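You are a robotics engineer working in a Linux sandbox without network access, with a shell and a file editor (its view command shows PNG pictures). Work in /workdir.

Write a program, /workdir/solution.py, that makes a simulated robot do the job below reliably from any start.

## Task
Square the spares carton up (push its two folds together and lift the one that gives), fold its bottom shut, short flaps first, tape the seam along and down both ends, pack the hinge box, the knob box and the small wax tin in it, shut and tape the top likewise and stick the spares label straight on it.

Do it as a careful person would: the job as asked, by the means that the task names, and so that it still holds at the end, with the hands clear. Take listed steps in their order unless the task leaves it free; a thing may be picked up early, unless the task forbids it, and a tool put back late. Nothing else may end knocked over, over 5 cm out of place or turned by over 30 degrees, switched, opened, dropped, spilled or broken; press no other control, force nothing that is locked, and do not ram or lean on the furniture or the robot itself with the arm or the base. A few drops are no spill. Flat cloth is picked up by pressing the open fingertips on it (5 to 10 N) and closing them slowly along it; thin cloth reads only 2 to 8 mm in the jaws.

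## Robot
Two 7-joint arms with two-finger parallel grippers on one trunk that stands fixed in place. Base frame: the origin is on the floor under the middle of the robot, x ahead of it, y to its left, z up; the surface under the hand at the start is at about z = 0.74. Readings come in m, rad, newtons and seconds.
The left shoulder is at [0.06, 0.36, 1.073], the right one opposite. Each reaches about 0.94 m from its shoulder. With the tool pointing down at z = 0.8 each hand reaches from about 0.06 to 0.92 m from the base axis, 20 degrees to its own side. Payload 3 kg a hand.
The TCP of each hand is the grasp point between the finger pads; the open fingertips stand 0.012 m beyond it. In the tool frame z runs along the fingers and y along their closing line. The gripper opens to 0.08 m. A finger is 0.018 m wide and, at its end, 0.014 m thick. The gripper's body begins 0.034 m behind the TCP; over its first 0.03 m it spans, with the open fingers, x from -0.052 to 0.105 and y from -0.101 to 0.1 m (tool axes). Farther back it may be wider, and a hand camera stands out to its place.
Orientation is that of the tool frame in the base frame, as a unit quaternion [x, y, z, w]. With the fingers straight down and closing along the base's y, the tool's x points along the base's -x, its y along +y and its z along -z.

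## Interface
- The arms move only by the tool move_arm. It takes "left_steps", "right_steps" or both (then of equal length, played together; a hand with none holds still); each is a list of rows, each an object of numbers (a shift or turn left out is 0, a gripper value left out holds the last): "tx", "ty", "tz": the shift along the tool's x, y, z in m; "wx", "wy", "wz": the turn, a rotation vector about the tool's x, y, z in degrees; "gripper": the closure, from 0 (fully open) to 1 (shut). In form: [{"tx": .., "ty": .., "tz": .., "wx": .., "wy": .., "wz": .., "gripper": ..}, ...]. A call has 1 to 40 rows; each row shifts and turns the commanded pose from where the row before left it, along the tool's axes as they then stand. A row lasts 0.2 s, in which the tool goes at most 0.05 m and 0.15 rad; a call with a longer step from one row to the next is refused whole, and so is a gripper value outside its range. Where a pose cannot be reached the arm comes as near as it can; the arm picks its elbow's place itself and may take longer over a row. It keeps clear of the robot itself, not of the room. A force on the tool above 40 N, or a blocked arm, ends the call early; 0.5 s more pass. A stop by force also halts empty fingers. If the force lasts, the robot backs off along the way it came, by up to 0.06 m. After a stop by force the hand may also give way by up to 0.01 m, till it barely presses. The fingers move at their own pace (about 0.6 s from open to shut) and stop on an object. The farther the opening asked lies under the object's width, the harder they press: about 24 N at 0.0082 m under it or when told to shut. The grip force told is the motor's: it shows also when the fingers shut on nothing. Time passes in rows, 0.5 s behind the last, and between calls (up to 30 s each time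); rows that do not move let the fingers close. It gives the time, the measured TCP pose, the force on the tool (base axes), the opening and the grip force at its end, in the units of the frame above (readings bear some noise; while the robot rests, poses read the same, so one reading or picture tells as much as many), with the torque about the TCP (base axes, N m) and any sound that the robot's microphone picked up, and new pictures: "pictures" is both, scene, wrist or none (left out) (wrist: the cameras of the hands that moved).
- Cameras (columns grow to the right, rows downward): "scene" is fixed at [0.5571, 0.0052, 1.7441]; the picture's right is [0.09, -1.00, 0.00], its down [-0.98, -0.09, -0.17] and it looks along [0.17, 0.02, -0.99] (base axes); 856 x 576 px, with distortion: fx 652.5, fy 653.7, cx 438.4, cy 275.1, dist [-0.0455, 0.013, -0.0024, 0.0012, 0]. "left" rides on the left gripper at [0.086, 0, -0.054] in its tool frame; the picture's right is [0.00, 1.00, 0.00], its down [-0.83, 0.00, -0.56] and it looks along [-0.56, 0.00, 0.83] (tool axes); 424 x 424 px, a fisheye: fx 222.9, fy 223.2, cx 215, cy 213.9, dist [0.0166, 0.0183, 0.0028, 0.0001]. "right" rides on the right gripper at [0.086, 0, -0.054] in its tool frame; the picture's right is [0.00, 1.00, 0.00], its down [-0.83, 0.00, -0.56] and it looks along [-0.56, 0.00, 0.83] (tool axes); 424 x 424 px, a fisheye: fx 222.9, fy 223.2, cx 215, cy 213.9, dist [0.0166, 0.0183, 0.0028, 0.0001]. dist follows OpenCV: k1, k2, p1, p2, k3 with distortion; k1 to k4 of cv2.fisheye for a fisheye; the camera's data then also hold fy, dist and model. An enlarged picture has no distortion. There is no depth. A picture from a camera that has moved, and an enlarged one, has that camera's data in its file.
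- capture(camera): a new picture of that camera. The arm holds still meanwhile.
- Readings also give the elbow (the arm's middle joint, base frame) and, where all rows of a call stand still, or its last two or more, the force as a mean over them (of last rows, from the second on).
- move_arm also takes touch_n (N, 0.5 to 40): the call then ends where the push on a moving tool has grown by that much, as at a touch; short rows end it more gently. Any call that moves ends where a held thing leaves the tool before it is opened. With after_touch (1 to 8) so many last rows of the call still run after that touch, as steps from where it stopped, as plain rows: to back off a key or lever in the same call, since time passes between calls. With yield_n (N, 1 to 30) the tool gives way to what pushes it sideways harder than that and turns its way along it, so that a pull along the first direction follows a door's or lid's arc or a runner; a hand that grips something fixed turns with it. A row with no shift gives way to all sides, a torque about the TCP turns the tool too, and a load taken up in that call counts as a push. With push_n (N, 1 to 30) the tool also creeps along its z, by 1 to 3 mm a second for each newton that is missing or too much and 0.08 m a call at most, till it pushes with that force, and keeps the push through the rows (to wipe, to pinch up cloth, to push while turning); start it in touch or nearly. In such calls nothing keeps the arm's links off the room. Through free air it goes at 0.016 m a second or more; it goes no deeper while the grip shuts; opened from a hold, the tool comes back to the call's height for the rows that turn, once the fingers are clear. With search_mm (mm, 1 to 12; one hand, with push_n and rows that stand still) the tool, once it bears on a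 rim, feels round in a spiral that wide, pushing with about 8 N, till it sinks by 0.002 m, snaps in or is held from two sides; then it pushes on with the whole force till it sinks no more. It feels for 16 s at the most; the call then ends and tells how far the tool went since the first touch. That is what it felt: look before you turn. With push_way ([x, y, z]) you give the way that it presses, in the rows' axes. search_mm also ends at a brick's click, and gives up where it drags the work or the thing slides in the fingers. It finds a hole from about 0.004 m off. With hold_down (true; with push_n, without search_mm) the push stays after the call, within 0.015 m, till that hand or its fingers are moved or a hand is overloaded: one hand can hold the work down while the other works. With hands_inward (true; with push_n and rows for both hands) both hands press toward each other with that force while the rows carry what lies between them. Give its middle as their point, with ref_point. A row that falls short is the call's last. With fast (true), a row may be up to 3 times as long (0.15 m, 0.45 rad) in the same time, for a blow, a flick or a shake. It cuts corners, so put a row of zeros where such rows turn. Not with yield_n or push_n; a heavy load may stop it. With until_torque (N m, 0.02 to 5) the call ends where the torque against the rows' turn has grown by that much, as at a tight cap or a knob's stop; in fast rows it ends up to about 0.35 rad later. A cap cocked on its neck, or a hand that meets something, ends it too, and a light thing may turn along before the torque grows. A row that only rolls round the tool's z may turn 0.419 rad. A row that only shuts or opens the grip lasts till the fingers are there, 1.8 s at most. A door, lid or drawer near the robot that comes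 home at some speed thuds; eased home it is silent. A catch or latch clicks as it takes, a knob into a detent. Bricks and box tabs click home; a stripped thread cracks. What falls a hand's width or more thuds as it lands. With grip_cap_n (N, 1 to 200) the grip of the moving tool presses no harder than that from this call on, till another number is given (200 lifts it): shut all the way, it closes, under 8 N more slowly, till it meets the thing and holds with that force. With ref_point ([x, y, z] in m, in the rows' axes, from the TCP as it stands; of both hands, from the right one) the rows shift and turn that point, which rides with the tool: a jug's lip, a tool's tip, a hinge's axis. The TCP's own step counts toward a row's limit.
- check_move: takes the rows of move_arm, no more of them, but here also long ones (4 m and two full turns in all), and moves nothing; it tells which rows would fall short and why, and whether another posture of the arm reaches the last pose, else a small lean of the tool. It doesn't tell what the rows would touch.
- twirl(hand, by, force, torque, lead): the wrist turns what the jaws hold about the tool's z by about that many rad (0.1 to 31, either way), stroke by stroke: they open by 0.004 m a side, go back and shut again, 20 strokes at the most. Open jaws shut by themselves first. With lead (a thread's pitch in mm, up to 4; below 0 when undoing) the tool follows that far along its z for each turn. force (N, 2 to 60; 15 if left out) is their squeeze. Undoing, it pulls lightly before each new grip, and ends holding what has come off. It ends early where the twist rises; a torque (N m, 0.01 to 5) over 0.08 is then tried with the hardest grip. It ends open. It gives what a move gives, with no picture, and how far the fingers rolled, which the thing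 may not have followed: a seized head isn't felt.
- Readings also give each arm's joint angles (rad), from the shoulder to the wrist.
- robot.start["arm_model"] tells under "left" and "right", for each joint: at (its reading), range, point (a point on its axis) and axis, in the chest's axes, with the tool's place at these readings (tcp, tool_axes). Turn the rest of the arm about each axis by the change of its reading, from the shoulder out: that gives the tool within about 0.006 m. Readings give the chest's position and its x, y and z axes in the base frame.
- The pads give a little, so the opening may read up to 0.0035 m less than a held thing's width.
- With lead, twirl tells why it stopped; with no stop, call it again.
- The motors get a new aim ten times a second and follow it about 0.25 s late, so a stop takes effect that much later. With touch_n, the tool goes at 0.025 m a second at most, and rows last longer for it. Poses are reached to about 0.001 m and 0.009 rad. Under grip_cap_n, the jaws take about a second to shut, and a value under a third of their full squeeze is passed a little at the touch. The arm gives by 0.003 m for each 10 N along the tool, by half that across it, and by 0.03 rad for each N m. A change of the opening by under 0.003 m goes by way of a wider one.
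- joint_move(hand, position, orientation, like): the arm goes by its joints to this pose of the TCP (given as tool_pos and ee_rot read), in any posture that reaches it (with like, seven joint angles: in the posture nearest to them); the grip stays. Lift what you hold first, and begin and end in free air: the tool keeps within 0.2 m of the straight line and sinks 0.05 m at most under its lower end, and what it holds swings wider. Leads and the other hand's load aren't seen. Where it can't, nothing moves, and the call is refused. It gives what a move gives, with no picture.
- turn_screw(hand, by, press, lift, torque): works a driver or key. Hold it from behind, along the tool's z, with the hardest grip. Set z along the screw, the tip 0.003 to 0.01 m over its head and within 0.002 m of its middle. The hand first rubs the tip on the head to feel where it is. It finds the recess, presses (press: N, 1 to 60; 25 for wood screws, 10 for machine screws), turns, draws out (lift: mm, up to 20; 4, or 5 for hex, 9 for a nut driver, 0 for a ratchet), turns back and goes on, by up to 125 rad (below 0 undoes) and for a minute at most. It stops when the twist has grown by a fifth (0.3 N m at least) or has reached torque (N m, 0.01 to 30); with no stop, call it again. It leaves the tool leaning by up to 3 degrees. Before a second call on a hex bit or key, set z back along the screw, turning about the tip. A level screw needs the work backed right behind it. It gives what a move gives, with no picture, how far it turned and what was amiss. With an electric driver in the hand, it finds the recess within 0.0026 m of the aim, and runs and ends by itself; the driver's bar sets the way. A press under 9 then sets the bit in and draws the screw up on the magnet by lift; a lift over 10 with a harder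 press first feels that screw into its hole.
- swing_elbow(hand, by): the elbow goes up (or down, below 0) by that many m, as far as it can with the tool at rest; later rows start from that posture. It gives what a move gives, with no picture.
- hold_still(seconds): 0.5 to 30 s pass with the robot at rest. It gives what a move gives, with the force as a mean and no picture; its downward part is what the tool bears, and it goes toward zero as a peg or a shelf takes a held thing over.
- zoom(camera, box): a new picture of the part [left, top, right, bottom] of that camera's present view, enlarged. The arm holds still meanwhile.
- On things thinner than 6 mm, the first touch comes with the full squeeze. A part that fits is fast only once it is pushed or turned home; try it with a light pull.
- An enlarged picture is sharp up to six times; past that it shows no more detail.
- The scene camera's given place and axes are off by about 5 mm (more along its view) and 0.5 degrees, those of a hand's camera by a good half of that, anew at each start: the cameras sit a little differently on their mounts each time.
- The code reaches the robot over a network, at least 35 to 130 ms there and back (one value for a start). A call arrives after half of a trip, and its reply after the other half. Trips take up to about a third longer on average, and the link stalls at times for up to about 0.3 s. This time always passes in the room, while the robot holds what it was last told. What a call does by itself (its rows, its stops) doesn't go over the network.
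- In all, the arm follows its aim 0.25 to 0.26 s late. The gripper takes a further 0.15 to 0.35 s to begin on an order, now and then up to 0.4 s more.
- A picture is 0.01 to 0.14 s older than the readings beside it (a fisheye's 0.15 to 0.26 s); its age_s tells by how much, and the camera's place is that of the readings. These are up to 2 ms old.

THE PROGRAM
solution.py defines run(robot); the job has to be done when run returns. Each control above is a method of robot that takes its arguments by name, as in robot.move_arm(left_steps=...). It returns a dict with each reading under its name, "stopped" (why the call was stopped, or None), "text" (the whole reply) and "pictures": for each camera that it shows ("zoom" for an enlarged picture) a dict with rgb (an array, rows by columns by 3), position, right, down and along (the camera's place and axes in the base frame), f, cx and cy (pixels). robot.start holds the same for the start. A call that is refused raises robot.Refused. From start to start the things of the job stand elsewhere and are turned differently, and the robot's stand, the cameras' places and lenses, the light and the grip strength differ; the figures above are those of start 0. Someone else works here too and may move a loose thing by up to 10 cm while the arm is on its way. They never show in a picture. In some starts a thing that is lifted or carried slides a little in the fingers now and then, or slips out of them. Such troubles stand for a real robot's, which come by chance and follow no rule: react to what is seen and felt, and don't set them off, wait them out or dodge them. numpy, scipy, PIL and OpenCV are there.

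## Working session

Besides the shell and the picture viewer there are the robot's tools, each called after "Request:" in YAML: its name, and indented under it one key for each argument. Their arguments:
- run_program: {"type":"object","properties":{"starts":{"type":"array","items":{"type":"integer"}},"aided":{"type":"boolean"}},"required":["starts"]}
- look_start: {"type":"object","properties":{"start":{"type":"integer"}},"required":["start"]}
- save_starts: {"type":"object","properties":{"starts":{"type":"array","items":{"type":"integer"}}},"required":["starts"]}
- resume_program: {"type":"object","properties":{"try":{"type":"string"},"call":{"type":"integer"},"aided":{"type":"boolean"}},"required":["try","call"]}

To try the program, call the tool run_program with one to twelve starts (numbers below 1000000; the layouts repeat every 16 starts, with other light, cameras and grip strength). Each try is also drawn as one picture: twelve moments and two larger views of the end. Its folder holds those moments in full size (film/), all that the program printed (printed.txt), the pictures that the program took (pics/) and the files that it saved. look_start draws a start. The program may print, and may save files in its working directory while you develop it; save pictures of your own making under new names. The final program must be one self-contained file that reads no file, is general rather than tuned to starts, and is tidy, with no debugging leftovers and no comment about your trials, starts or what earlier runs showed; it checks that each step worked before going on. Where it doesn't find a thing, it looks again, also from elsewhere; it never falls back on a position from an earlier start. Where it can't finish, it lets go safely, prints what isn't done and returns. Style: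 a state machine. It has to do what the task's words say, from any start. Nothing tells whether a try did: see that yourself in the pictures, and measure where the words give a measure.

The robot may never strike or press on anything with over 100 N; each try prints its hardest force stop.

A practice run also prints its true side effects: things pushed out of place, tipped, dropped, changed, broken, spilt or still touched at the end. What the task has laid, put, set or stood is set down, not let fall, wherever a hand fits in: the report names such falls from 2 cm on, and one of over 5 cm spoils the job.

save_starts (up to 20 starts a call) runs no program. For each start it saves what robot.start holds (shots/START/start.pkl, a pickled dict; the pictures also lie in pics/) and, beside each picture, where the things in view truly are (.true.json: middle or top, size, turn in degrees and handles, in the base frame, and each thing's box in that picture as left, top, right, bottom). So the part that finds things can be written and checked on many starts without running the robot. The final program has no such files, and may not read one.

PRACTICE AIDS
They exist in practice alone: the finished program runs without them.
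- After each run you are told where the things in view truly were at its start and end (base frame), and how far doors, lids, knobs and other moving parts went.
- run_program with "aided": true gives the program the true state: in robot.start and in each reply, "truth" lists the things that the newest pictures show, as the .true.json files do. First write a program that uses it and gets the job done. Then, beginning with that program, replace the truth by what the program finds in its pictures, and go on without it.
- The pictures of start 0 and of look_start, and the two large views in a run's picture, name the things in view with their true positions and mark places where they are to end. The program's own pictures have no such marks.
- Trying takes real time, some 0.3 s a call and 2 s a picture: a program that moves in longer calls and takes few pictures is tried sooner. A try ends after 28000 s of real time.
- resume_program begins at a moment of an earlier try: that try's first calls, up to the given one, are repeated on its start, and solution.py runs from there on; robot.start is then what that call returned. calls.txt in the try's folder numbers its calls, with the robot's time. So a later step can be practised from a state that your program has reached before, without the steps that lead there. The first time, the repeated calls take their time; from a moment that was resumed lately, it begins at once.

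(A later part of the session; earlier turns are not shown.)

```bash
cd /workdir; cat src/p2.py
```

```text
# ---------------------------------------------------------------------------------------------- sight

# Each colour has a measure of the logarithms of red, green and blue, about 1 on it and 0 around it, that tells
# it apart in any light, and weights for the plain values, which put its edges in the right place.
COLOURS = {
    "card": (lambda r, g, b: (r - b + 0.3) / 0.75, (1, 0, -1)),
    "shaded card": (lambda r, g, b: (r - b + 0.35) / 0.6 + np.clip(5 - b, 0, 1) / 2, (1, 0, -1)),
    "green": (lambda r, g, b: (g - 0.7 * r - 0.3 * b - 0.3 * np.maximum(r - b, 0)) / 0.35, (-1.5, 1, -0.3)),
    "blue": (lambda r, g, b: (1.5 * b - r / 2 - g - 0.1) / 0.7, (-1, -0.7, 1)),
    "yellow": (lambda r, g, b: np.minimum((g - r / 2 - b / 2) / 0.35, (r - b + 0.2) / 0.8), (0.5, 0.5, -1)),
    "red": (lambda r, g, b: (r / 2 + b / 2 - g) / 0.4, (0.7, -1, 0.3)),
    "white": (lambda r, g, b: (r - np.log(70)) / 0.9 - 2 * np.maximum(np.abs(r - b) - 0.3, 0), (1, 0, 0)),
}


class View:
    """One picture of a hand's camera. `mount` corrects the camera's stated place (a shift and a turn)."""

    def __init__(self, hand, picture, mount, width):
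        self.hand, self.mount, self.picture = hand, mount, picture
        self.position = np.array(picture["position"])
        self.axes = np.column_stack([unit(picture[axis]) for axis in ("right", "down", "along")])
        self.centre = np.array([picture["cx"], picture["cy"]]) - 0.5
        self.rgb = np.asarray(picture["rgb"], np.float32)
        self.gap = picture["f"] * np.arctan(width / 0.22) - 10
        self.maps = {}

    def colour(self, name):
        if name not in self.maps:
            measure, weights = COLOURS[name]
            likeness = np.clip(measure(*np.log(np.moveaxis(self.rgb, 2, 0) + 6)), -0.2, 1.3)
            self.maps[name] = np.dstack([likeness, self.rgb @ weights]).astype(np.float32)
        return self.maps[name]

    def pixels(self, points, mount=None):
        mount = self.mount if mount is None else mount
        rays = (points - self.position) @ self.axes
        x, y, z = np.moveaxis(rays + mount[:3] + np.cross(mount[3:], rays), -1, 0)
        radius = np.hypot(x, y) + 1e-12
        angle = np.arctan2(radius, z)
        scale = angle * np.polyval([*self.picture["dist"][::-1], 1], angle ** 2) / radius
        return self.centre + np.stack([self.picture["f"] * scale * x, self.picture["fy"] * scale * y], -1)

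    def shows(self, pixels):
        """Which pixels lie in the picture and clear of the camera's own hand."""
        right, low = np.moveaxis(pixels - self.centre, -1, 0)
        framed = (np.abs(right) < 203) & (low > -208) & (np.hypot(right, low) < 235)
        return framed & ((low < 48) | ((low < 115) & (np.abs(right) < self.gap)))

    def read(self, colour, pixels):
        """A colour's likeness and its plain weighted value at a grid of pixels."""
        grid = pixels.astype(np.float32)
        values = cv2.remap(self.colour(colour), grid, None, cv2.INTER_LINEAR, borderMode=cv2.BORDER_REPLICATE)
        return np.moveaxis(values, 2, 0)

    def warmth(self, points):
        """How much redder than blue a grid of points looks."""
        rgb = cv2.remap(self.rgb, self.pixels(points).astype(np.float32), None, cv2.INTER_LINEAR) + 6
        return np.log(rgb[..., 0] / rgb[..., 2])

    def outline(self, solids):
        """Spots along the outline of some convex solids: two corners each and the share of the way between."""
        corners = np.concatenate(solids)
        rays = (corners - self.position) @ axes(corners.mean(0) - self.position, self.axes[:, 0])
        flat = (self.picture["f"] * rays[:, :2] / np.maximum(rays[:, 2:], 0.02)).astype(np.float32)
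        ends = np.cumsum([0] + [len(solid) for solid in solids])
        hulls = [low + cv2.convexHull(flat[low:high], returnPoints=False).ravel() for low, high in zip(ends, ends[1:])]
        first = np.concatenate(hulls)
        second = np.concatenate([np.roll(hull, -1) for hull in hulls])
        sides = flat[second] - flat[first]
        lengths = np.linalg.norm(sides, axis=1) + 1e-6
        outward = np.column_stack([sides[:, 1], -sides[:, 0]]) / lengths[:, None]
        along = np.interp(np.arange(1, lengths.sum(), 3), np.cumsum([0, *lengths]), range(len(first) + 1))
        side, share = along.astype(int), along % 1
        beside = flat[first[side]] + share[:, None] * sides[side] + 2.5 * outward[side]
        beyond = beside @ outward.T - np.sum(flat[first] * outward, 1)
        free = np.maximum.reduceat(beyond, np.cumsum([0] + [len(hull) for hull in hulls[:-1]]), 1).min(1) > 0
        return first[side[free]], second[side[free]], share[free, None]

    def match(self, colour, solids, reach):
        """Looks for the colour's edge within `reach` pixels of each spot of the solids' outline."""
        first, second, share = self.outline(solids)
        corners = np.concatenate(solids)
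        spots = corners[first] + share * (corners[second] - corners[first])
        pixels = self.pixels(spots)
        ahead = self.pixels(spots + 0.01 * (corners[second] - corners[first])) - pixels
        normals = np.column_stack([ahead[:, 1], -ahead[:, 0]]) / (np.linalg.norm(ahead, axis=1)[:, None] + 1e-9)
        offsets = np.arange(-reach - 1, reach + 2)
        lines = self.read(colour, pixels[:, None] + np.arange(-reach - 4, reach + 5)[:, None] * normals[:, None])
        means = (lines[..., :-2] + lines[..., 1:-1] + lines[..., 2:]) / 3
        inside, (drop, steps) = means[0, :, :-4], means[..., :-4] - means[..., 4:]
        merit = (inside > 0.4) * np.clip(drop, 0, 0.5) * np.sqrt(np.maximum(steps, 0))
        peaks = (steps[:, 1:-1] >= steps[:, :-2]) & (steps[:, 1:-1] > steps[:, 2:])
        merit = merit[:, 1:-1] * peaks * np.exp(-0.5 * (offsets[1:-1] / reach) ** 2)
        row, top = np.arange(len(merit)), 1 + np.argmax(merit, 1)
        before, peak, after = (steps[row, top + k] for k in (-1, 0, 1))
        offset = offsets[top] + np.clip((after - before) / (2 * np.maximum(2 * peak - before - after, 1e-3)), -1, 1)
        edges = pixels + offset[:, None] * normals
        shown = self.shows(pixels)
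        found = shown & self.shows(edges) & (merit.max(1) > 0) & (drop[row, top] > 0.15) & (peak > 12)
        return Match(first[found], second[found], share[found], edges[found], normals[found], shown.sum(), len(shown))


@dataclass
class Match:
    """Edges found in a picture for spots on an outline, and how many spots were in sight, of how many."""
    first: np.ndarray
    second: np.ndarray
    share: np.ndarray
    edges: np.ndarray
    normals: np.ndarray
    shown: int
    spots: int

    def misses(self, view, corners, mount):
        spots = corners[self.first] + self.share * (corners[self.second] - corners[self.first])
        return np.sum((view.pixels(spots, mount) - self.edges) * self.normals, 1)


def fit(views, colour, model, guess, spread, reaches=(10, 6, 4, 3), aligning=False):
    """Adjusts the numbers of a model (numbers -> convex solids) till its outline lies on the colour's edges.

    `spread` says how far each number may be from the guess. When aligning, six more numbers for each hand
    follow the model's own: its camera's mount. Returns the numbers and the share of the outline that fits.
    """
    guess, spread = np.array(guess, float), np.array(spread, float)
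    own = len(guess) - 12 * aligning

    def misses(numbers):
        corners = np.concatenate(model(numbers[:own]))
        mounts = dict(zip(SIDE, numbers[own:].reshape(-1, 6)))
        return np.concatenate([match.misses(view, corners, mounts.get(view.hand))
                               for view, match in zip(views, matches)])

    numbers = guess.copy()
    for reach in reaches:
        matches = [view.match(colour, model(numbers[:own]), reach) for view in views]
        miss = misses(numbers)
        slopes = np.column_stack([(misses(numbers + nudge) - miss) * 100 for nudge in np.diag(spread / 100)])
        change = np.zeros(len(guess))
        for scale in reach * np.array([1, 0.5, 0.3, 0.2]):
            weights = 0.3 / (1 + ((miss + slopes @ change) / scale) ** 2) ** 2
            change = -np.linalg.solve(slopes.T * weights @ slopes + np.eye(len(guess)),
                                      slopes.T * weights @ miss + (numbers - guess) / spread)
        numbers += change * spread
    shown = max(sum(match.shown for match in matches), 0.8 * min(match.spots for match in matches), 1)
    return numbers, np.sum(np.abs(misses(numbers)) < 1.5) / shown


def best(fits):
    return max(fits, key=lambda result: result[1])


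def block(xs, ys, zs):
    return np.array(list(product(xs, ys, zs)), float)


def drum(x, y, radius, zs):
    return np.array([[x + radius * cos(angle), y + radius * sin(angle), z] for angle in range(0, 360, 15) for z in zs])


@dataclass(frozen=True, eq=False)
class Thing:
    """Something that lies level, known by the solids in it that have one colour (`in_shade`: if its sides are dark)."""
    name: str
    colour: str
    solids: tuple
    yaws: range
    size: tuple = ()
    in_shade: tuple = ()

    def model(self, place, shaded=False):
        frame = standing(*place)
        return [carry(frame, solid) for solid in (self.in_shade if shaded else self.solids)]

    def gap(self, place, points):
        """How far points lie from the thing's footprint, seen from above."""
        local = (np.asarray(points)[..., :2] - place[:2]) @ rot(Z, place[2])[:2, :2]
        return np.linalg.norm(np.maximum(np.abs(local) - np.array(self.size[:2]) / 2, 0), axis=-1)

    def rim(self, place, length=0.0, width=0.0):
        """Points round the footprint, made longer and wider by so much."""
        spots = block((-0.5, 0, 0.5), (-0.5, 0, 0.5), [0]) * np.add(self.size, (length, width, 0))
        return carry(standing(*place), spots)

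    def fit(self, views, place):
        """The place near this one that best fits the views, and how well it fits."""
        return best(fit(views, self.colour, partial(self.model, shaded=shaded), place, [0.02, 0.02, 10, 0.0001], (8, 5, 3, 3))
                    for shaded in {False, bool(self.in_shade)})

    def search(self, views):
        """The best place (x, y, yaw, z) anywhere on the table, and how well it fits."""
        return best(self.fit(views, place) for view in views for place in self.candidates(view))

    def candidates(self, view):
        """The places where a stencil of the thing best fits the view, spread out as a map of the table."""
        corners = np.concatenate(self.solids)
        radius = np.linalg.norm(corners[:, :2], axis=1).max()
        cell = max(0.003, radius / 35)
        xs, ys = np.meshgrid(np.arange(0.36, 1.15, cell), np.arange(-0.8, 0.8, cell))
        pixels = view.pixels(np.stack([xs, ys, np.full_like(xs, TABLE + corners[:, 2].max())], -1))
        chart = np.where(view.shows(pixels), view.read(self.colour, pixels)[0], np.float32(0.3))
        half = int(radius / cell) + 4
        responses = []
        for yaw in self.yaws:
            stencil = np.zeros((2 * half + 1,) * 2, np.float32)
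            for solid in self.solids:
                cells = np.rint((solid @ rot(Z, yaw).T)[:, :2] / cell + half).astype(np.int32)
                cv2.fillConvexPoly(stencil, cv2.convexHull(cells), 1)
            border = cv2.dilate(stencil, np.ones((5, 5))) - stencil
            responses.append(cv2.filter2D(chart, -1, stencil / stencil.sum() - border / border.sum()))
        response, turned = np.where(xs > 0.5, np.max(responses, 0), -1), np.argmax(responses, 0)
        for _ in range(2):
            top = np.unravel_index(np.argmax(response), response.shape)
            yield np.array([xs[top], ys[top], self.yaws[turned[top]], TABLE])
            response[np.hypot(xs - xs[top], ys - ys[top]) < radius] = -1


def printed_box(name, colour, length, width, height):
    """A small box, known by the coloured patch on its lid."""
    patch = block((-0.4 * length, 0.4 * length), (-0.35 * width, 0.35 * width), [height])
    return Thing(name, colour, (patch,), range(0, 180, 15), (length, width, height))


HINGES = printed_box("hinge box", "green", 0.1, 0.048, 0.03)
KNOBS = printed_box("knob box", "blue", 0.085, 0.052, 0.036)
TIN = Thing("small wax tin", "yellow", (drum(0, 0, 0.028, (0.002, 0.034)),), range(1), (0.056, 0.056, 0.034),
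            in_shade=(drum(0, 0, 0.028, [0.033]),))
ITEMS = (HINGES, KNOBS, TIN)
GUN = Thing("tape gun", "red", (block((-0.1535, -0.03), (-0.026, -0.006), (0.018, 0.04)),
                                drum(0.037, 0.009, 0.037, [0.052])), range(0, 360, 10))
FEEDER_HEIGHT = 0.075
LABEL = Thing("spares label", "white", (block((-0.038, 0.038), (-0.057, 0.057), [FEEDER_HEIGHT]),), range(-170, 0, 10))
FLAT = Thing("flat carton", "card", (block((-0.1285, 0.1285), (0.03, 0.191), (0.004, 0.009)),
                                     block((-0.1315, 0.1315), (-0.191, 0.03), (0.008, 0.0125))),
             range(-60, 61, 6), (0.262, 0.38, 0.0125))

# The opened carton: inside half sizes, board and flaps. Its frame has x along the seam and the front wall at -y.
HALF_LENGTH, HALF_WIDTH, BOARD, FLAP = 0.11, 0.08, 0.0035, 0.08


@dataclass(frozen=True)
class Carton:
    """The opened carton: `lying` on its front wall, standing `inverted` on its top flaps, or `upright`.

    `shear` is the angle at its corners. The flaps that are uppermost (when lying, those toward the robot)
    are at 0 in line with their walls and at 90 when shut; `ends` are the short ones at -x and +x.
    """
    posture: str
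    x: float
    y: float
    yaw: float
    shear: float = 90
    front: float = 0
    back: float = 0
    ends: tuple = (0, 0)

    @property
    def frame(self):
        level = standing(self.x, self.y, self.yaw)
        if self.posture != "lying":
            return level
        return level @ pose([0.131, 0, BOARD + HALF_WIDTH * sin(self.shear)], axes(-X, -Y))

    @property
    def long_hinge(self):
        return 0.103 if self.posture == "upright" else 0.182

    @property
    def short_hinge(self):
        return self.long_hinge - 0.0035

    @property
    def top(self):
        return self.long_hinge + BOARD / 2

    def numbers(self):
        return [self.x, self.y, self.yaw, self.shear, self.front, self.back, *self.ends]

    def adjusted(self, numbers):
        return Carton(self.posture, *numbers[:6], tuple(numbers[6:]))

    def solids(self):
        across = np.array([cos(self.shear), sin(self.shear), 0])
        plates = [(-HALF_WIDTH * across, X, HALF_LENGTH, self.long_hinge, self.front),
                  (HALF_WIDTH * across, -X, HALF_LENGTH, self.long_hinge, self.back),
                  (-HALF_LENGTH * X, -across, HALF_WIDTH, self.short_hinge, self.ends[0]),
                  (HALF_LENGTH * X, across, HALF_WIDTH, self.short_hinge, self.ends[1])]
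        solids = []
        for middle, along, half, hinge, fold in plates:
            out = np.cross(along, Z)
            wall = block((-half - 0.002, half + 0.002), (0, BOARD), (self.long_hinge - hinge, hinge))
            flap = block((0.002 - half, half - 0.002), (-BOARD / 2, BOARD / 2), (0, FLAP)) @ rot(X, fold).T
            solids += [middle + solid @ [along, out, Z] for solid in (wall, flap + [0, BOARD / 2, hinge])]
        if self.posture == "upright":
            solids.append(block((-HALF_LENGTH, HALF_LENGTH), (-HALF_WIDTH, HALF_WIDTH), (0, 0.007)))
        frame = self.frame
        return [carry(frame, solid) for solid in solids]

    def fit(self, views):
        """The carton that best fits the views, starting from this one, and how well it fits.

        The views tell little about an upright front flap, so one that has not been folded is taken as straight.
        """
        front, slack = (-2.5, 0.5) if abs(self.front) < 10 else (self.front, 12)
        numbers, score = fit(views, "shaded card", lambda numbers: self.adjusted(numbers).solids(),
                             replace(self, front=front).numbers(), [0.03, 0.03, 10, 8, slack, 12, 10, 10],
                             (18, 14, 10, 7, 5, 3, 3))
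        return self.adjusted(numbers), score

    def taped(self, views):
        """The share of the seam that has tape across it, which is of a warmer colour than the board beside it."""
        spots = carry(self.frame, block(np.linspace(-0.1, 0.1, 41), (-0.055, -0.008, 0.008, 0.055), [self.top]))
        warmth = np.mean([view.warmth(spots.reshape(-1, 4, 3)) for view in views], 0)
        return np.mean(warmth[:, 1:3].min(1) > np.median(warmth[:, ::3]) + 0.25)
```

```bash
cd /workdir; sed -n 1,440p src/p3.py
```

```text
# ------------------------------------------------------------------------------- hand poses for the work

STATION_X = 0.64
TRAVEL_Z = 1.07
GUN_WEIGHT = 4.1
GUN_ROLLER = np.array([0.141, -0.05, 0.029])
ROLLER_RADIUS = 0.012
TAPE_END = 0.056
GUN_GRASP = pose([-0.036, -0.016, 0.029], down(0))


def aloft(hand_pose, height=TRAVEL_Z):
    """The same pose, raised to a height from which the hand can travel."""
    return raised(hand_pose, max(height - hand_pose[2, 3], 0))


def on_folds(flat, middle, left_rise, right_rise, squeeze, left_lean, right_lean):
    """Both hands, with their fingers' edges on the folds of a carton whose two lower walls rise in a V."""
    crease = np.array([0, middle, 0.004])
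    left = crease + 2 * HALF_LENGTH * np.array([0, cos(left_rise), sin(left_rise)])
    right = crease + 2 * HALF_WIDTH * np.array([0, -cos(right_rise), sin(right_rise)])
    inward = squeeze * unit(right - left)
    return on_fold(flat, 1, left + inward, left_lean), on_fold(flat, -1, right - inward, right_lean)


def on_fold(flat, side, point, lean):
    return flat @ touching(point, rot(X, -side * lean) @ down(90 * side), across=FINGER_HALF_WIDTH)


def on_short_flap(carton, side, shear, fold, radius, off=0.0):
    """The open hand, leaning outward, with its inner finger on the outside of a short flap."""
    along = -np.array([cos(shear), sin(shear), 0])
    out = side * np.cross(along, Z)
    point = (-side * HALF_LENGTH * X + carton.short_hinge * Z + 0.01 * side * along
             + radius * (cos(fold) * Z - sin(fold) * out) + (BOARD + off) * (cos(fold) * out + sin(fold) * Z))
    rotation = axes(-cos(35) * Z - sin(35) * out, along)
    return carton.frame @ touching(point, rotation, along=-np.sign(rotation[:, 1] @ out) * (OPEN / 2 + FINGER_THICKNESS))


def on_long_flap(carton, side, fold, radius, lean, off=0.0, inside=False):
    """The half open hand, leaning outward, with both fingers on one face of a long flap."""
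    out = side * Y
    normal = (-1 if inside else 1) * (cos(fold) * out + sin(fold) * Z)
    point = (HALF_WIDTH * out + carton.long_hinge * Z + radius * (cos(fold) * Z - sin(fold) * out)
             + (off if inside else off + BOARD) * normal)
    rotation = axes(-cos(lean) * Z - sin(lean) * out, out)
    return carton.frame @ touching(point, rotation, across=-FINGER_HALF_WIDTH * np.sign(rotation[:, 0] @ normal))


def on_front_edge(carton, fold, radius):
    """The fingers' ends on the front flap's free edge: pushed there, the carton does not slide away."""
    point = np.array([0, -HALF_WIDTH, carton.long_hinge]) + rot(X, -fold) @ [0, -0.002, radius]
    return carton.frame @ touching(point, axes(sin(32) * Y - cos(32) * Z, -Y))


def on_front_corner(carton, fold, width):
    """One finger on the front flap; as the flap shuts, the other comes to lie against the wall under it."""
    hinge = np.array([0, -HALF_WIDTH - BOARD / 2, carton.long_hinge])
    point = hinge + rot(X, -fold) @ [0, -BOARD / 2, width * cos(42) - BOARD]
    return carton.frame @ touching(point, rot(X, 42) @ down(0), along=width / 2)


def with_gun(carton, roller, x, height, slope, y):
    """The hand that holds the gun's roller at a point over the seam, the gun sloping down away from the robot."""
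    forward, up = cos(slope) * X - sin(slope) * Z, sin(slope) * X + cos(slope) * Z
    rotation = np.column_stack([forward, up, np.cross(forward, up)])
    return carton.frame @ pose([x, y, carton.top + height] - rotation @ roller, rotation) @ GUN_GRASP


def on_long_walls(carton, height, roll, slope, gap):
    """Both open hands, pointing at each other, with their fingers' ends on the two long walls."""
    reach = HALF_WIDTH + BOARD + gap + FINGER_HALF_WIDTH * abs(sin(slope))
    height += FINGER_HALF_WIDTH * (1 - cos(slope))
    return tuple(carton.frame @ touching([0, side * reach, height],
                                         rot(Y, roll) @ rot(X, side * slope) @ axes(-side * Y, Z)) for side in (1, -1))


def in_carton(carton, x, height, roll):
    """The hand, which only just fits, inside the carton; a roll swings its fingers toward the near end."""
    return carton.frame @ pose([x - 0.068 * sin(roll), -0.022, height], rot(Y, roll) @ down(-90))


def pinching(frame, x, height, pitch, width=0.0):
    """The hand that slopes down along a frame's x, with the inner edge of its lower fingertip at a point."""
    rotation = axes(cos(pitch) * X - sin(pitch) * Z, -Y)
    return frame @ touching([x, 0, height], rotation, along=-np.sign(rotation[2, 1]) * width / 2)


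# -------------------------------------------------------------------------------------------- the job

class Job:
    """The state machine. Each state does one step, checks it and returns the state that follows."""

    TRIES = 4

    def __init__(self, robot):
        self.arms = Arms(robot)
        self.mounts = {hand: np.zeros(6) for hand in SIDE}
        self.places = {}
        self.held = {}
        self.carton = None
        self.prospect = None
        self.roller = GUN_ROLLER
        self.station_y = None
        self.unpacked = list(ITEMS)
        self.undone = ["square the carton up", "fold the bottom shut", "tape the bottom", "pack the carton",
                       "fold the top shut", "tape the top", "stick the label on"]

    def run(self):
        state, setbacks = self.survey, Counter()
        while state:
            try:
                state = self.step(state)
            except (Setback, self.arms.robot.Refused) as setback:
                print(f"{state.__name__}: {setback}")
                setbacks[state] += 1
                self.let_go()
                state = self.take_stock if setbacks[state] < self.TRIES else None
        print(f"Not done: {', '.join(self.undone)}." if self.undone else "The carton is packed, shut and labelled.")

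    def step(self, state):
        return state()

    def tick_off(self, step):
        if step in self.undone:
            self.undone.remove(step)

    def is_done(self, step):
        return step not in self.undone

    @property
    def face(self):
        """Which face of the carton is uppermost."""
        return "top" if self.carton.posture == "upright" else "bottom"

    def let_go(self):
        """Takes both hands up out of the work and sets down what they hold."""
        for hand in SIDE:
            try:
                thing, _ = self.held.get(hand, (None, None))
                if thing and self.arms.width(hand) < 0.015:
                    self.forget(hand)
                elif not thing and 0.001 < self.arms.width(hand) < 0.01:
                    self.arms.grip(hand, 0.03)
                if hand in self.held and thing is GUN:
                    self.stand_by("left")
                    self.put_gun_back()
                self.arms.move(**{hand: aloft(self.arms.at(hand))}, step=0.02)
                if hand in self.held:
                    self.set_down(hand, self.places[thing])
            except (Setback, self.arms.robot.Refused) as setback:
                print(f"while letting go: {setback}")

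    def both(self, pairs, **options):
        """Moves the two hands together through (left, right) pairs of poses."""
        left, right = zip(*pairs)
        return self.arms.move(left, right, **options)

    # Looking.

    def views(self, width=None, **ways):
        """Takes hands to places and a picture from each."""
        self.arms.move(**ways, width=width)
        self.arms.rest(*ways, pictures="wrist")
        pictures = self.arms.reply["pictures"]
        return [View(hand, pictures[hand], self.mounts[hand], self.arms.width(hand)) for hand in ways]

    def table_views(self):
        """Ever new views of the whole table."""
        for x, y, yaw in ((0.72, 0.26, 0), (0.78, 0.42, -25), (0.78, 0.13, 0)):
            yield self.views(**{hand: [aloft(self.arms.at(hand)), gaze([x, y * side, TABLE], yaw * side, 12, 0.47)]
                                for hand, side in SIDE.items()})

    def locate(self, thing, views):
        """Looks for a thing in some views, first where it was, and notes its place. Returns whether it was seen."""
        place, score = thing.fit(views, self.places[thing]) if thing in self.places else (None, 0)
        if score < 0.65:
            place, score = best([thing.search(views), (place, score)])
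        if thing in ITEMS and not self.carton and FLAT in self.places and FLAT.gap(self.places[FLAT], place) == 0:
            place, score = thing.fit(views, [*place[:3], TABLE + FLAT.size[2]])
        if score > 0.45:
            self.places[thing] = place
        return score > 0.45

    def find(self, things):
        """Searches the table for things, from more places if need be. Returns the first views."""
        first = None
        for views in self.table_views():
            first = first or views
            things = [thing for thing in things if not self.locate(thing, views)]
            if not things:
                return first
        raise Setback(f"the {things[0].name} is not to be seen")

    def close_in(self, hand, thing, look_from, width):
        """Looks at a thing from close by till it is seen to lie where the hand is aimed."""
        for _ in range(4):
            expected = self.places[thing]
            spot = look_from(expected)
            way = [aloft(spot, min(self.arms.at(hand)[2, 3], TRAVEL_Z)), spot]
            if not self.locate(thing, self.views(**{hand: way}, width=width)):
                break
            if np.linalg.norm(self.places[thing][:2] - expected[:2]) < 0.012:
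                return self.places[thing]
        raise Setback(f"the {thing.name} is not where it was")

    def inspect(self):
        """Looks at the opened carton with both cameras and sees whether it is as in prospect or still as it was."""
        guesses = [guess for guess in (self.prospect, self.carton) if guess]
        middle = [guesses[0].x, guesses[0].y, TABLE + 0.7 * guesses[0].long_hinge]
        for swing in (60, 35):
            views = self.views(**{hand: [aloft(self.arms.at(hand)), gaze(middle, -swing * side, 27, 0.42)]
                                  for hand, side in SIDE.items()})
            for hand in SIDE:
                self.arms.lift_elbow(hand)
            carton, score = best(guess.fit(views) for guess in guesses)
            for guess, x, y in product(guesses, (0, -0.06, 0.06), (0, -0.06, 0.06)):
                if score < 0.65:
                    carton, score = best([(carton, score), replace(guess, x=guess.x + x, y=guess.y + y).fit(views)])
            moved = (replace(guess, x=carton.x, y=carton.y, yaw=carton.yaw) for guess in guesses)
            carton, score = best([(carton, score), *(guess.fit(views) for guess in moved)])
            # Shut and bottom up, it has the outline of an open one that is upright: the tape tells them apart.
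            if carton.posture == "inverted" and self.is_done("tape the bottom") and carton.taped(views) < 0.5:
                carton, score = Carton("upright", carton.x, carton.y, carton.yaw).fit(views)
            if score > 0.5:
                self.carton, self.prospect = carton, None
                return views
        raise Setback("the carton is not as it should be")

    # Handling loose things.

    def grasp_for(self, hand, item, place, most_lean=35):
        """The most upright grasp of an item that the arm reaches, or None."""
        centre = carry(standing(*place), [0, 0, item.size[2] - 0.004])
        away = heading(centre - self.arms.shoulder(hand))
        yaws = away + np.arange(0, 360, 30) if item is TIN else place[2] + np.array([0, 180])
        others = [other for other in self.unpacked if other is not item]
        for lean in range(0, most_lean + 1, 5):
            options = []
            for yaw in yaws:
                pitch, roll = lean * np.clip(2 * cos(away - yaw), -1, 1), min(lean, 12) * sin(away - yaw)
                grasp = pose(centre + 0.0001 * lean * Z, rot(Z, yaw) @ rot(Y, -pitch) @ rot(X, roll) @ down(0))
                if pitch <= 20 and self.arms.reaches(hand, grasp, 0.005):
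                    fingers = carry(grasp, [[0, -0.045, 0], [0, 0.045, 0]])
                    room = min([0.025] + [other.gap(self.places[other], fingers).min() for other in others])
                    options.append((room - 0.00002 * abs(wrap(yaw - away + 60 * SIDE[hand])), grasp))
            if options:
                return max(options, key=lambda option: option[0])[1]
        return None

    def pick_up(self, hand, thing, grasp_at, width):
        """Grasps a thing that is `width` wide and lifts it a little; `grasp_at` gives the grasp for its place."""
        def grasp_or_stop(place):
            if (grasp := grasp_at(place)) is None:
                raise Setback(f"the {thing.name} is out of reach")
            return grasp

        place = self.close_in(hand, thing, lambda place: backed(grasp_or_stop(place), 0.12), OPEN)
        grasp = grasp_or_stop(place)
        self.arms.move(**{hand: backed(grasp, 0.035)}, step=0.025, width=width + 0.022)
        if self.arms.move(**{hand: grasp}, step=0.01, touch_n=8):
            raise Setback(f"the fingers came down on something by the {thing.name}")
        if abs(self.arms.grip(hand, 0) - width) > 0.005:
            self.arms.grip(hand, OPEN)
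            raise Setback(f"the fingers missed the {thing.name}")
        self.held[hand] = thing, np.linalg.inv(standing(*place)) @ self.arms.at(hand)
        self.arms.load[hand] = GUN_WEIGHT if thing is GUN else 1.3
        self.arms.move(**{hand: raised(grasp, 0.06)}, step=0.012)
        if self.arms.width(hand) < width - 0.006:
            raise Setback(f"the {thing.name} slipped out")

    def forget(self, hand):
        self.held.pop(hand, None)
        self.arms.load[hand] = 0.0

    def release(self, hand):
        """Opens the fingers just enough to leave what they hold."""
        self.forget(hand)
        self.arms.grip(hand, self.arms.width(hand) + 0.016)

    def set_down(self, hand, place):
        thing, grasp = self.held[hand]
        target = standing(*place) @ grasp
        self.arms.move(**{hand: [aloft(target, self.arms.at(hand)[2, 3]), raised(target, 0.025)]}, step=0.03, turn=0.1)
        self.arms.move(**{hand: raised(target, -0.006)}, touch_n=1.5 + self.arms.load[hand] * 0.6)
        self.release(hand)
        self.places[thing] = place
        self.arms.move(**{hand: backed(self.arms.at(hand), 0.09)}, step=0.025)

    def room_at(self, item, place):
        """How far an item at a place, with fingers at its sides, would be from the other things."""
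        rim = np.concatenate([item.rim(place), item.rim(place, -item.size[0], 0.04)])
        others = [(other, self.places[other]) for other in (*self.unpacked, FLAT) if other is not item]
        return min(other.gap(where, rim).min() for other, where in others)

    def is_parked(self, item, place):
        """Whether an item is out of the way of the work and can be picked from straight above."""
        return (item.rim(place)[:, 1].min() > self.station_y + 0.24
                and FLAT.gap(self.places[FLAT], item.rim(place)).min() > 0.025
                and self.grasp_for("left", item, place, 5) is not None)

    def parking_place(self, item):
        """The roomiest place to the left of the work for the item that the left hand holds."""
        now, shoulder = self.places[item], self.arms.shoulder("left")
        options = []
        for x, y, turn in product(np.arange(0.57, 0.83, 0.025), np.arange(0.28, 0.46, 0.025), (0, 40, -40)):
            y += self.station_y
            place = np.array([x, y, now[2] + turn + heading([x, y] - shoulder[:2]) - heading(now[:2] - shoulder[:2]), TABLE])
            rim = item.rim(place)
            if rim[:, 0].min() > 0.53 and self.station_y + 0.25 < rim[:, 1].min() and rim[:, 1].max() < self.station_y + 0.49:
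                cost = 0.02 * np.linalg.norm(place[:2] - now[:2]) + 0.00005 * abs(turn)
                options.append((cost - min(self.room_at(item, place), 0.045), place))
        for _, place in sorted(options, key=lambda option: option[0]):
            if (self.arms.reaches("left", standing(*place) @ self.held["left"][1], 0.01) and self.is_parked(item, place)
                    and self.grasp_for("left", item, place + [0.01, 0, 0, 0], 0) is not None):
                return place
        raise Setback(f"there is no room for the {item.name}")

    def pull_nearer(self, item):
        """Slides an item that is too far off to be grasped toward the robot, with the fingertips on its lid."""
        hand = min(SIDE, key=lambda hand: np.linalg.norm(self.places[item][:2] - self.arms.shoulder(hand)[:2]))

        def contact(place):
            away = heading(place[:2] - self.arms.shoulder(hand)[:2])
            for forward, lean in product((0.006, -0.002, -0.01, -0.016), (30, 45)):
                spot = standing(*place[:2], away, place[3]) @ touching(
                    [forward, 0, item.size[2]], rot(Y, -lean) @ down(180), across=-FINGER_HALF_WIDTH)
                if self.arms.reaches(hand, spot):
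                    return spot
            raise Setback(f"the {item.name} is out of reach")

        def merit(shift):
            graspable = self.grasp_for(hand, item, place + 0.8 * shift, 30) is not None
            return graspable, min(self.room_at(item, place + shift), 0.01) - 0.05 * np.linalg.norm(shift)

        place = self.close_in(hand, item, lambda place: backed(contact(place), 0.12), OPEN)
        back = heading(self.arms.shoulder(hand)[:2] - place[:2])
        shift = max((length * np.array([cos(back + swerve), sin(back + swerve), 0, 0])
                     for length in (0.03, 0.045, 0.06, 0.08) for swerve in (0, 30, -30, 55, -55)), key=merit)
        spot = contact(place)
        self.arms.move(**{hand: raised(spot, 0.015)}, step=0.025, width=0)
        self.arms.press(hand, raised(spot, -0.002), 7)
        self.arms.move(**{hand: shifted(self.arms.aim[hand], [*shift[:2], 0])}, step=0.008)
        self.arms.move(**{hand: backed(raised(self.arms.aim[hand], 0.02), 0.06)}, step=0.02)
        self.places[item] = place + shift
        if not self.locate(item, self.views(**{hand: backed(spot, 0.13)}, width=OPEN)):
            raise Setback(f"the {item.name} is not where it was")
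        if np.linalg.norm((self.places[item] - place)[:2]) < 0.006:
            raise Setback(f"the {item.name} will not slide")

    # The states.

    def survey(self):
        """Finds everything, learns from the flat carton how the cameras sit and chooses where to work."""
        views = self.find([FLAT, GUN, LABEL, *ITEMS])
        x, y = self.places[FLAT][:2]
        for reach, yaw, tilt in ((0.17, 70, -8), (0, -60, 27)):
            views += self.views(**{hand: gaze([x, y + reach * side, TABLE + 0.04], yaw * side, tilt, 0.42)
                                   for hand, side in SIDE.items()})
        numbers, score = fit(views, FLAT.colour, FLAT.model, [*self.places[FLAT], *np.zeros(12)],
                             [0.02, 0.02, 5, 0.0001] + ([0.002] * 3 + [0.004] * 3) * 2, (6, 4, 3, 3), aligning=True)
        if score < 0.55:
            raise Setback("the views of the flat carton do not agree")
        self.places[FLAT] = numbers[:4]
        for hand, mount in zip(SIDE, numbers[4:].reshape(2, 6)):
            self.mounts[hand][:] = mount
        roller = carry(standing(*self.places[GUN]), [[0.141, -0.05, 0], [0.037, 0.008, 0]])[:, 1] + [0.013, 0.054]
        feeder = carry(standing(*self.places[LABEL]), block((-0.06, 0.06), (-0.03, 0.085), [0]))[:, 1]
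        self.station_y = max(roller.max() + 0.27, feeder.max() + 0.24, -0.05)
        return self.clear_space

    def clear_space(self):
        """Brings the things to be packed to the left of the work and within easy reach, the nearest first."""
        waiting = [item for item in ITEMS if not self.is_parked(item, self.places[item])]
        if not waiting:
            return self.place_flat
        item = min(waiting, key=lambda item: self.places[item][0])
        hand = next((hand for hand in SIDE if self.grasp_for(hand, item, self.places[item]) is not None), None)
        self.stand_by(*SIDE)
        if hand is None:
            self.pull_nearer(item)
            return self.clear_space
        self.pick_up(hand, item, lambda place: self.grasp_for(hand, item, place), item.size[1])
        if hand == "left":
            self.set_down(hand, self.parking_place(item))
        else:
            x, y, _ = carry(standing(*self.places[FLAT]), [0, -0.03, 0])
            self.set_down(hand, np.array([x, y, self.places[item][2], TABLE + FLAT.size[2]]))
        return self.clear_space

    def stand_by(self, *hands):
        """Takes hands up and out of the way."""
        self.arms.move(**{hand: [aloft(self.arms.at(hand), TABLE + 0.2),
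                                 pose([0.55, self.station_y + 0.33 * SIDE[hand], 1.1], down(-50 * SIDE[hand]))]
                          for hand in hands})
        for hand in hands:
            self.arms.lift_elbow(hand)

    def look_at_flat(self):
        x, y = self.places[FLAT][:2]
        views = self.views(**{hand: [aloft(self.arms.at(hand), TABLE + 0.2), gaze([x, y + 0.12 * side, TABLE], 0, 8, 0.34)]
                              for hand, side in SIDE.items()})
        for hand in SIDE:
            self.arms.lift_elbow(hand)
        if not self.locate(FLAT, views):
            self.find([FLAT])
        return self.places[FLAT]

    def place_flat(self):
        """Slides the flat carton to the station, square to the robot."""
        target = np.array([STATION_X + 0.005, self.station_y, 0, TABLE])

        def hands(place, height):
            return [standing(*place) @ touching([0, 0.135 * side, top + height], down(60 * side))
                    for side, top in ((1, 0.009), (-1, 0.0125))]

        for _ in range(3):
            place = self.look_at_flat()
            if np.linalg.norm(place[:2] - target[:2]) < 0.012 and abs(place[2]) < 4:
                return self.square_up
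            self.both([hands(place, 0.03)], width=0.04)
            self.both([hands(place, -0.003)], step=0.008)
            self.both([hands(target, -0.003)], step=0.012)
            self.both([hands(target, 0.03)], step=0.02)
            self.places[FLAT] = target
        raise Setback("the flat carton will not slide")

    def square_up(self):
        """Pushes the two folds together, lifts the left one, which gives, and works the tube past square."""
        flat = standing(*self.places[FLAT])

        def at_folds(gap, left_height=0.0, right_height=0.0):
            return (on_fold(flat, 1, [0, 0.19 + gap, 0.003 + left_height], 5),
                    on_fold(flat, -1, [0, -0.19 - gap, 0.0095 + right_height], 7))

        self.both([at_folds(0.012, 0.035, 0.035)], width=0.04)
        self.both([at_folds(0.012)], step=0.008)
        self.both([at_folds(0.009)], step=0.008)
        self.both([at_folds(-0.012)], step=0.004)
        if min(side * self.arms.force(hand)[1] for hand, side in SIDE.items()) < 8:
```

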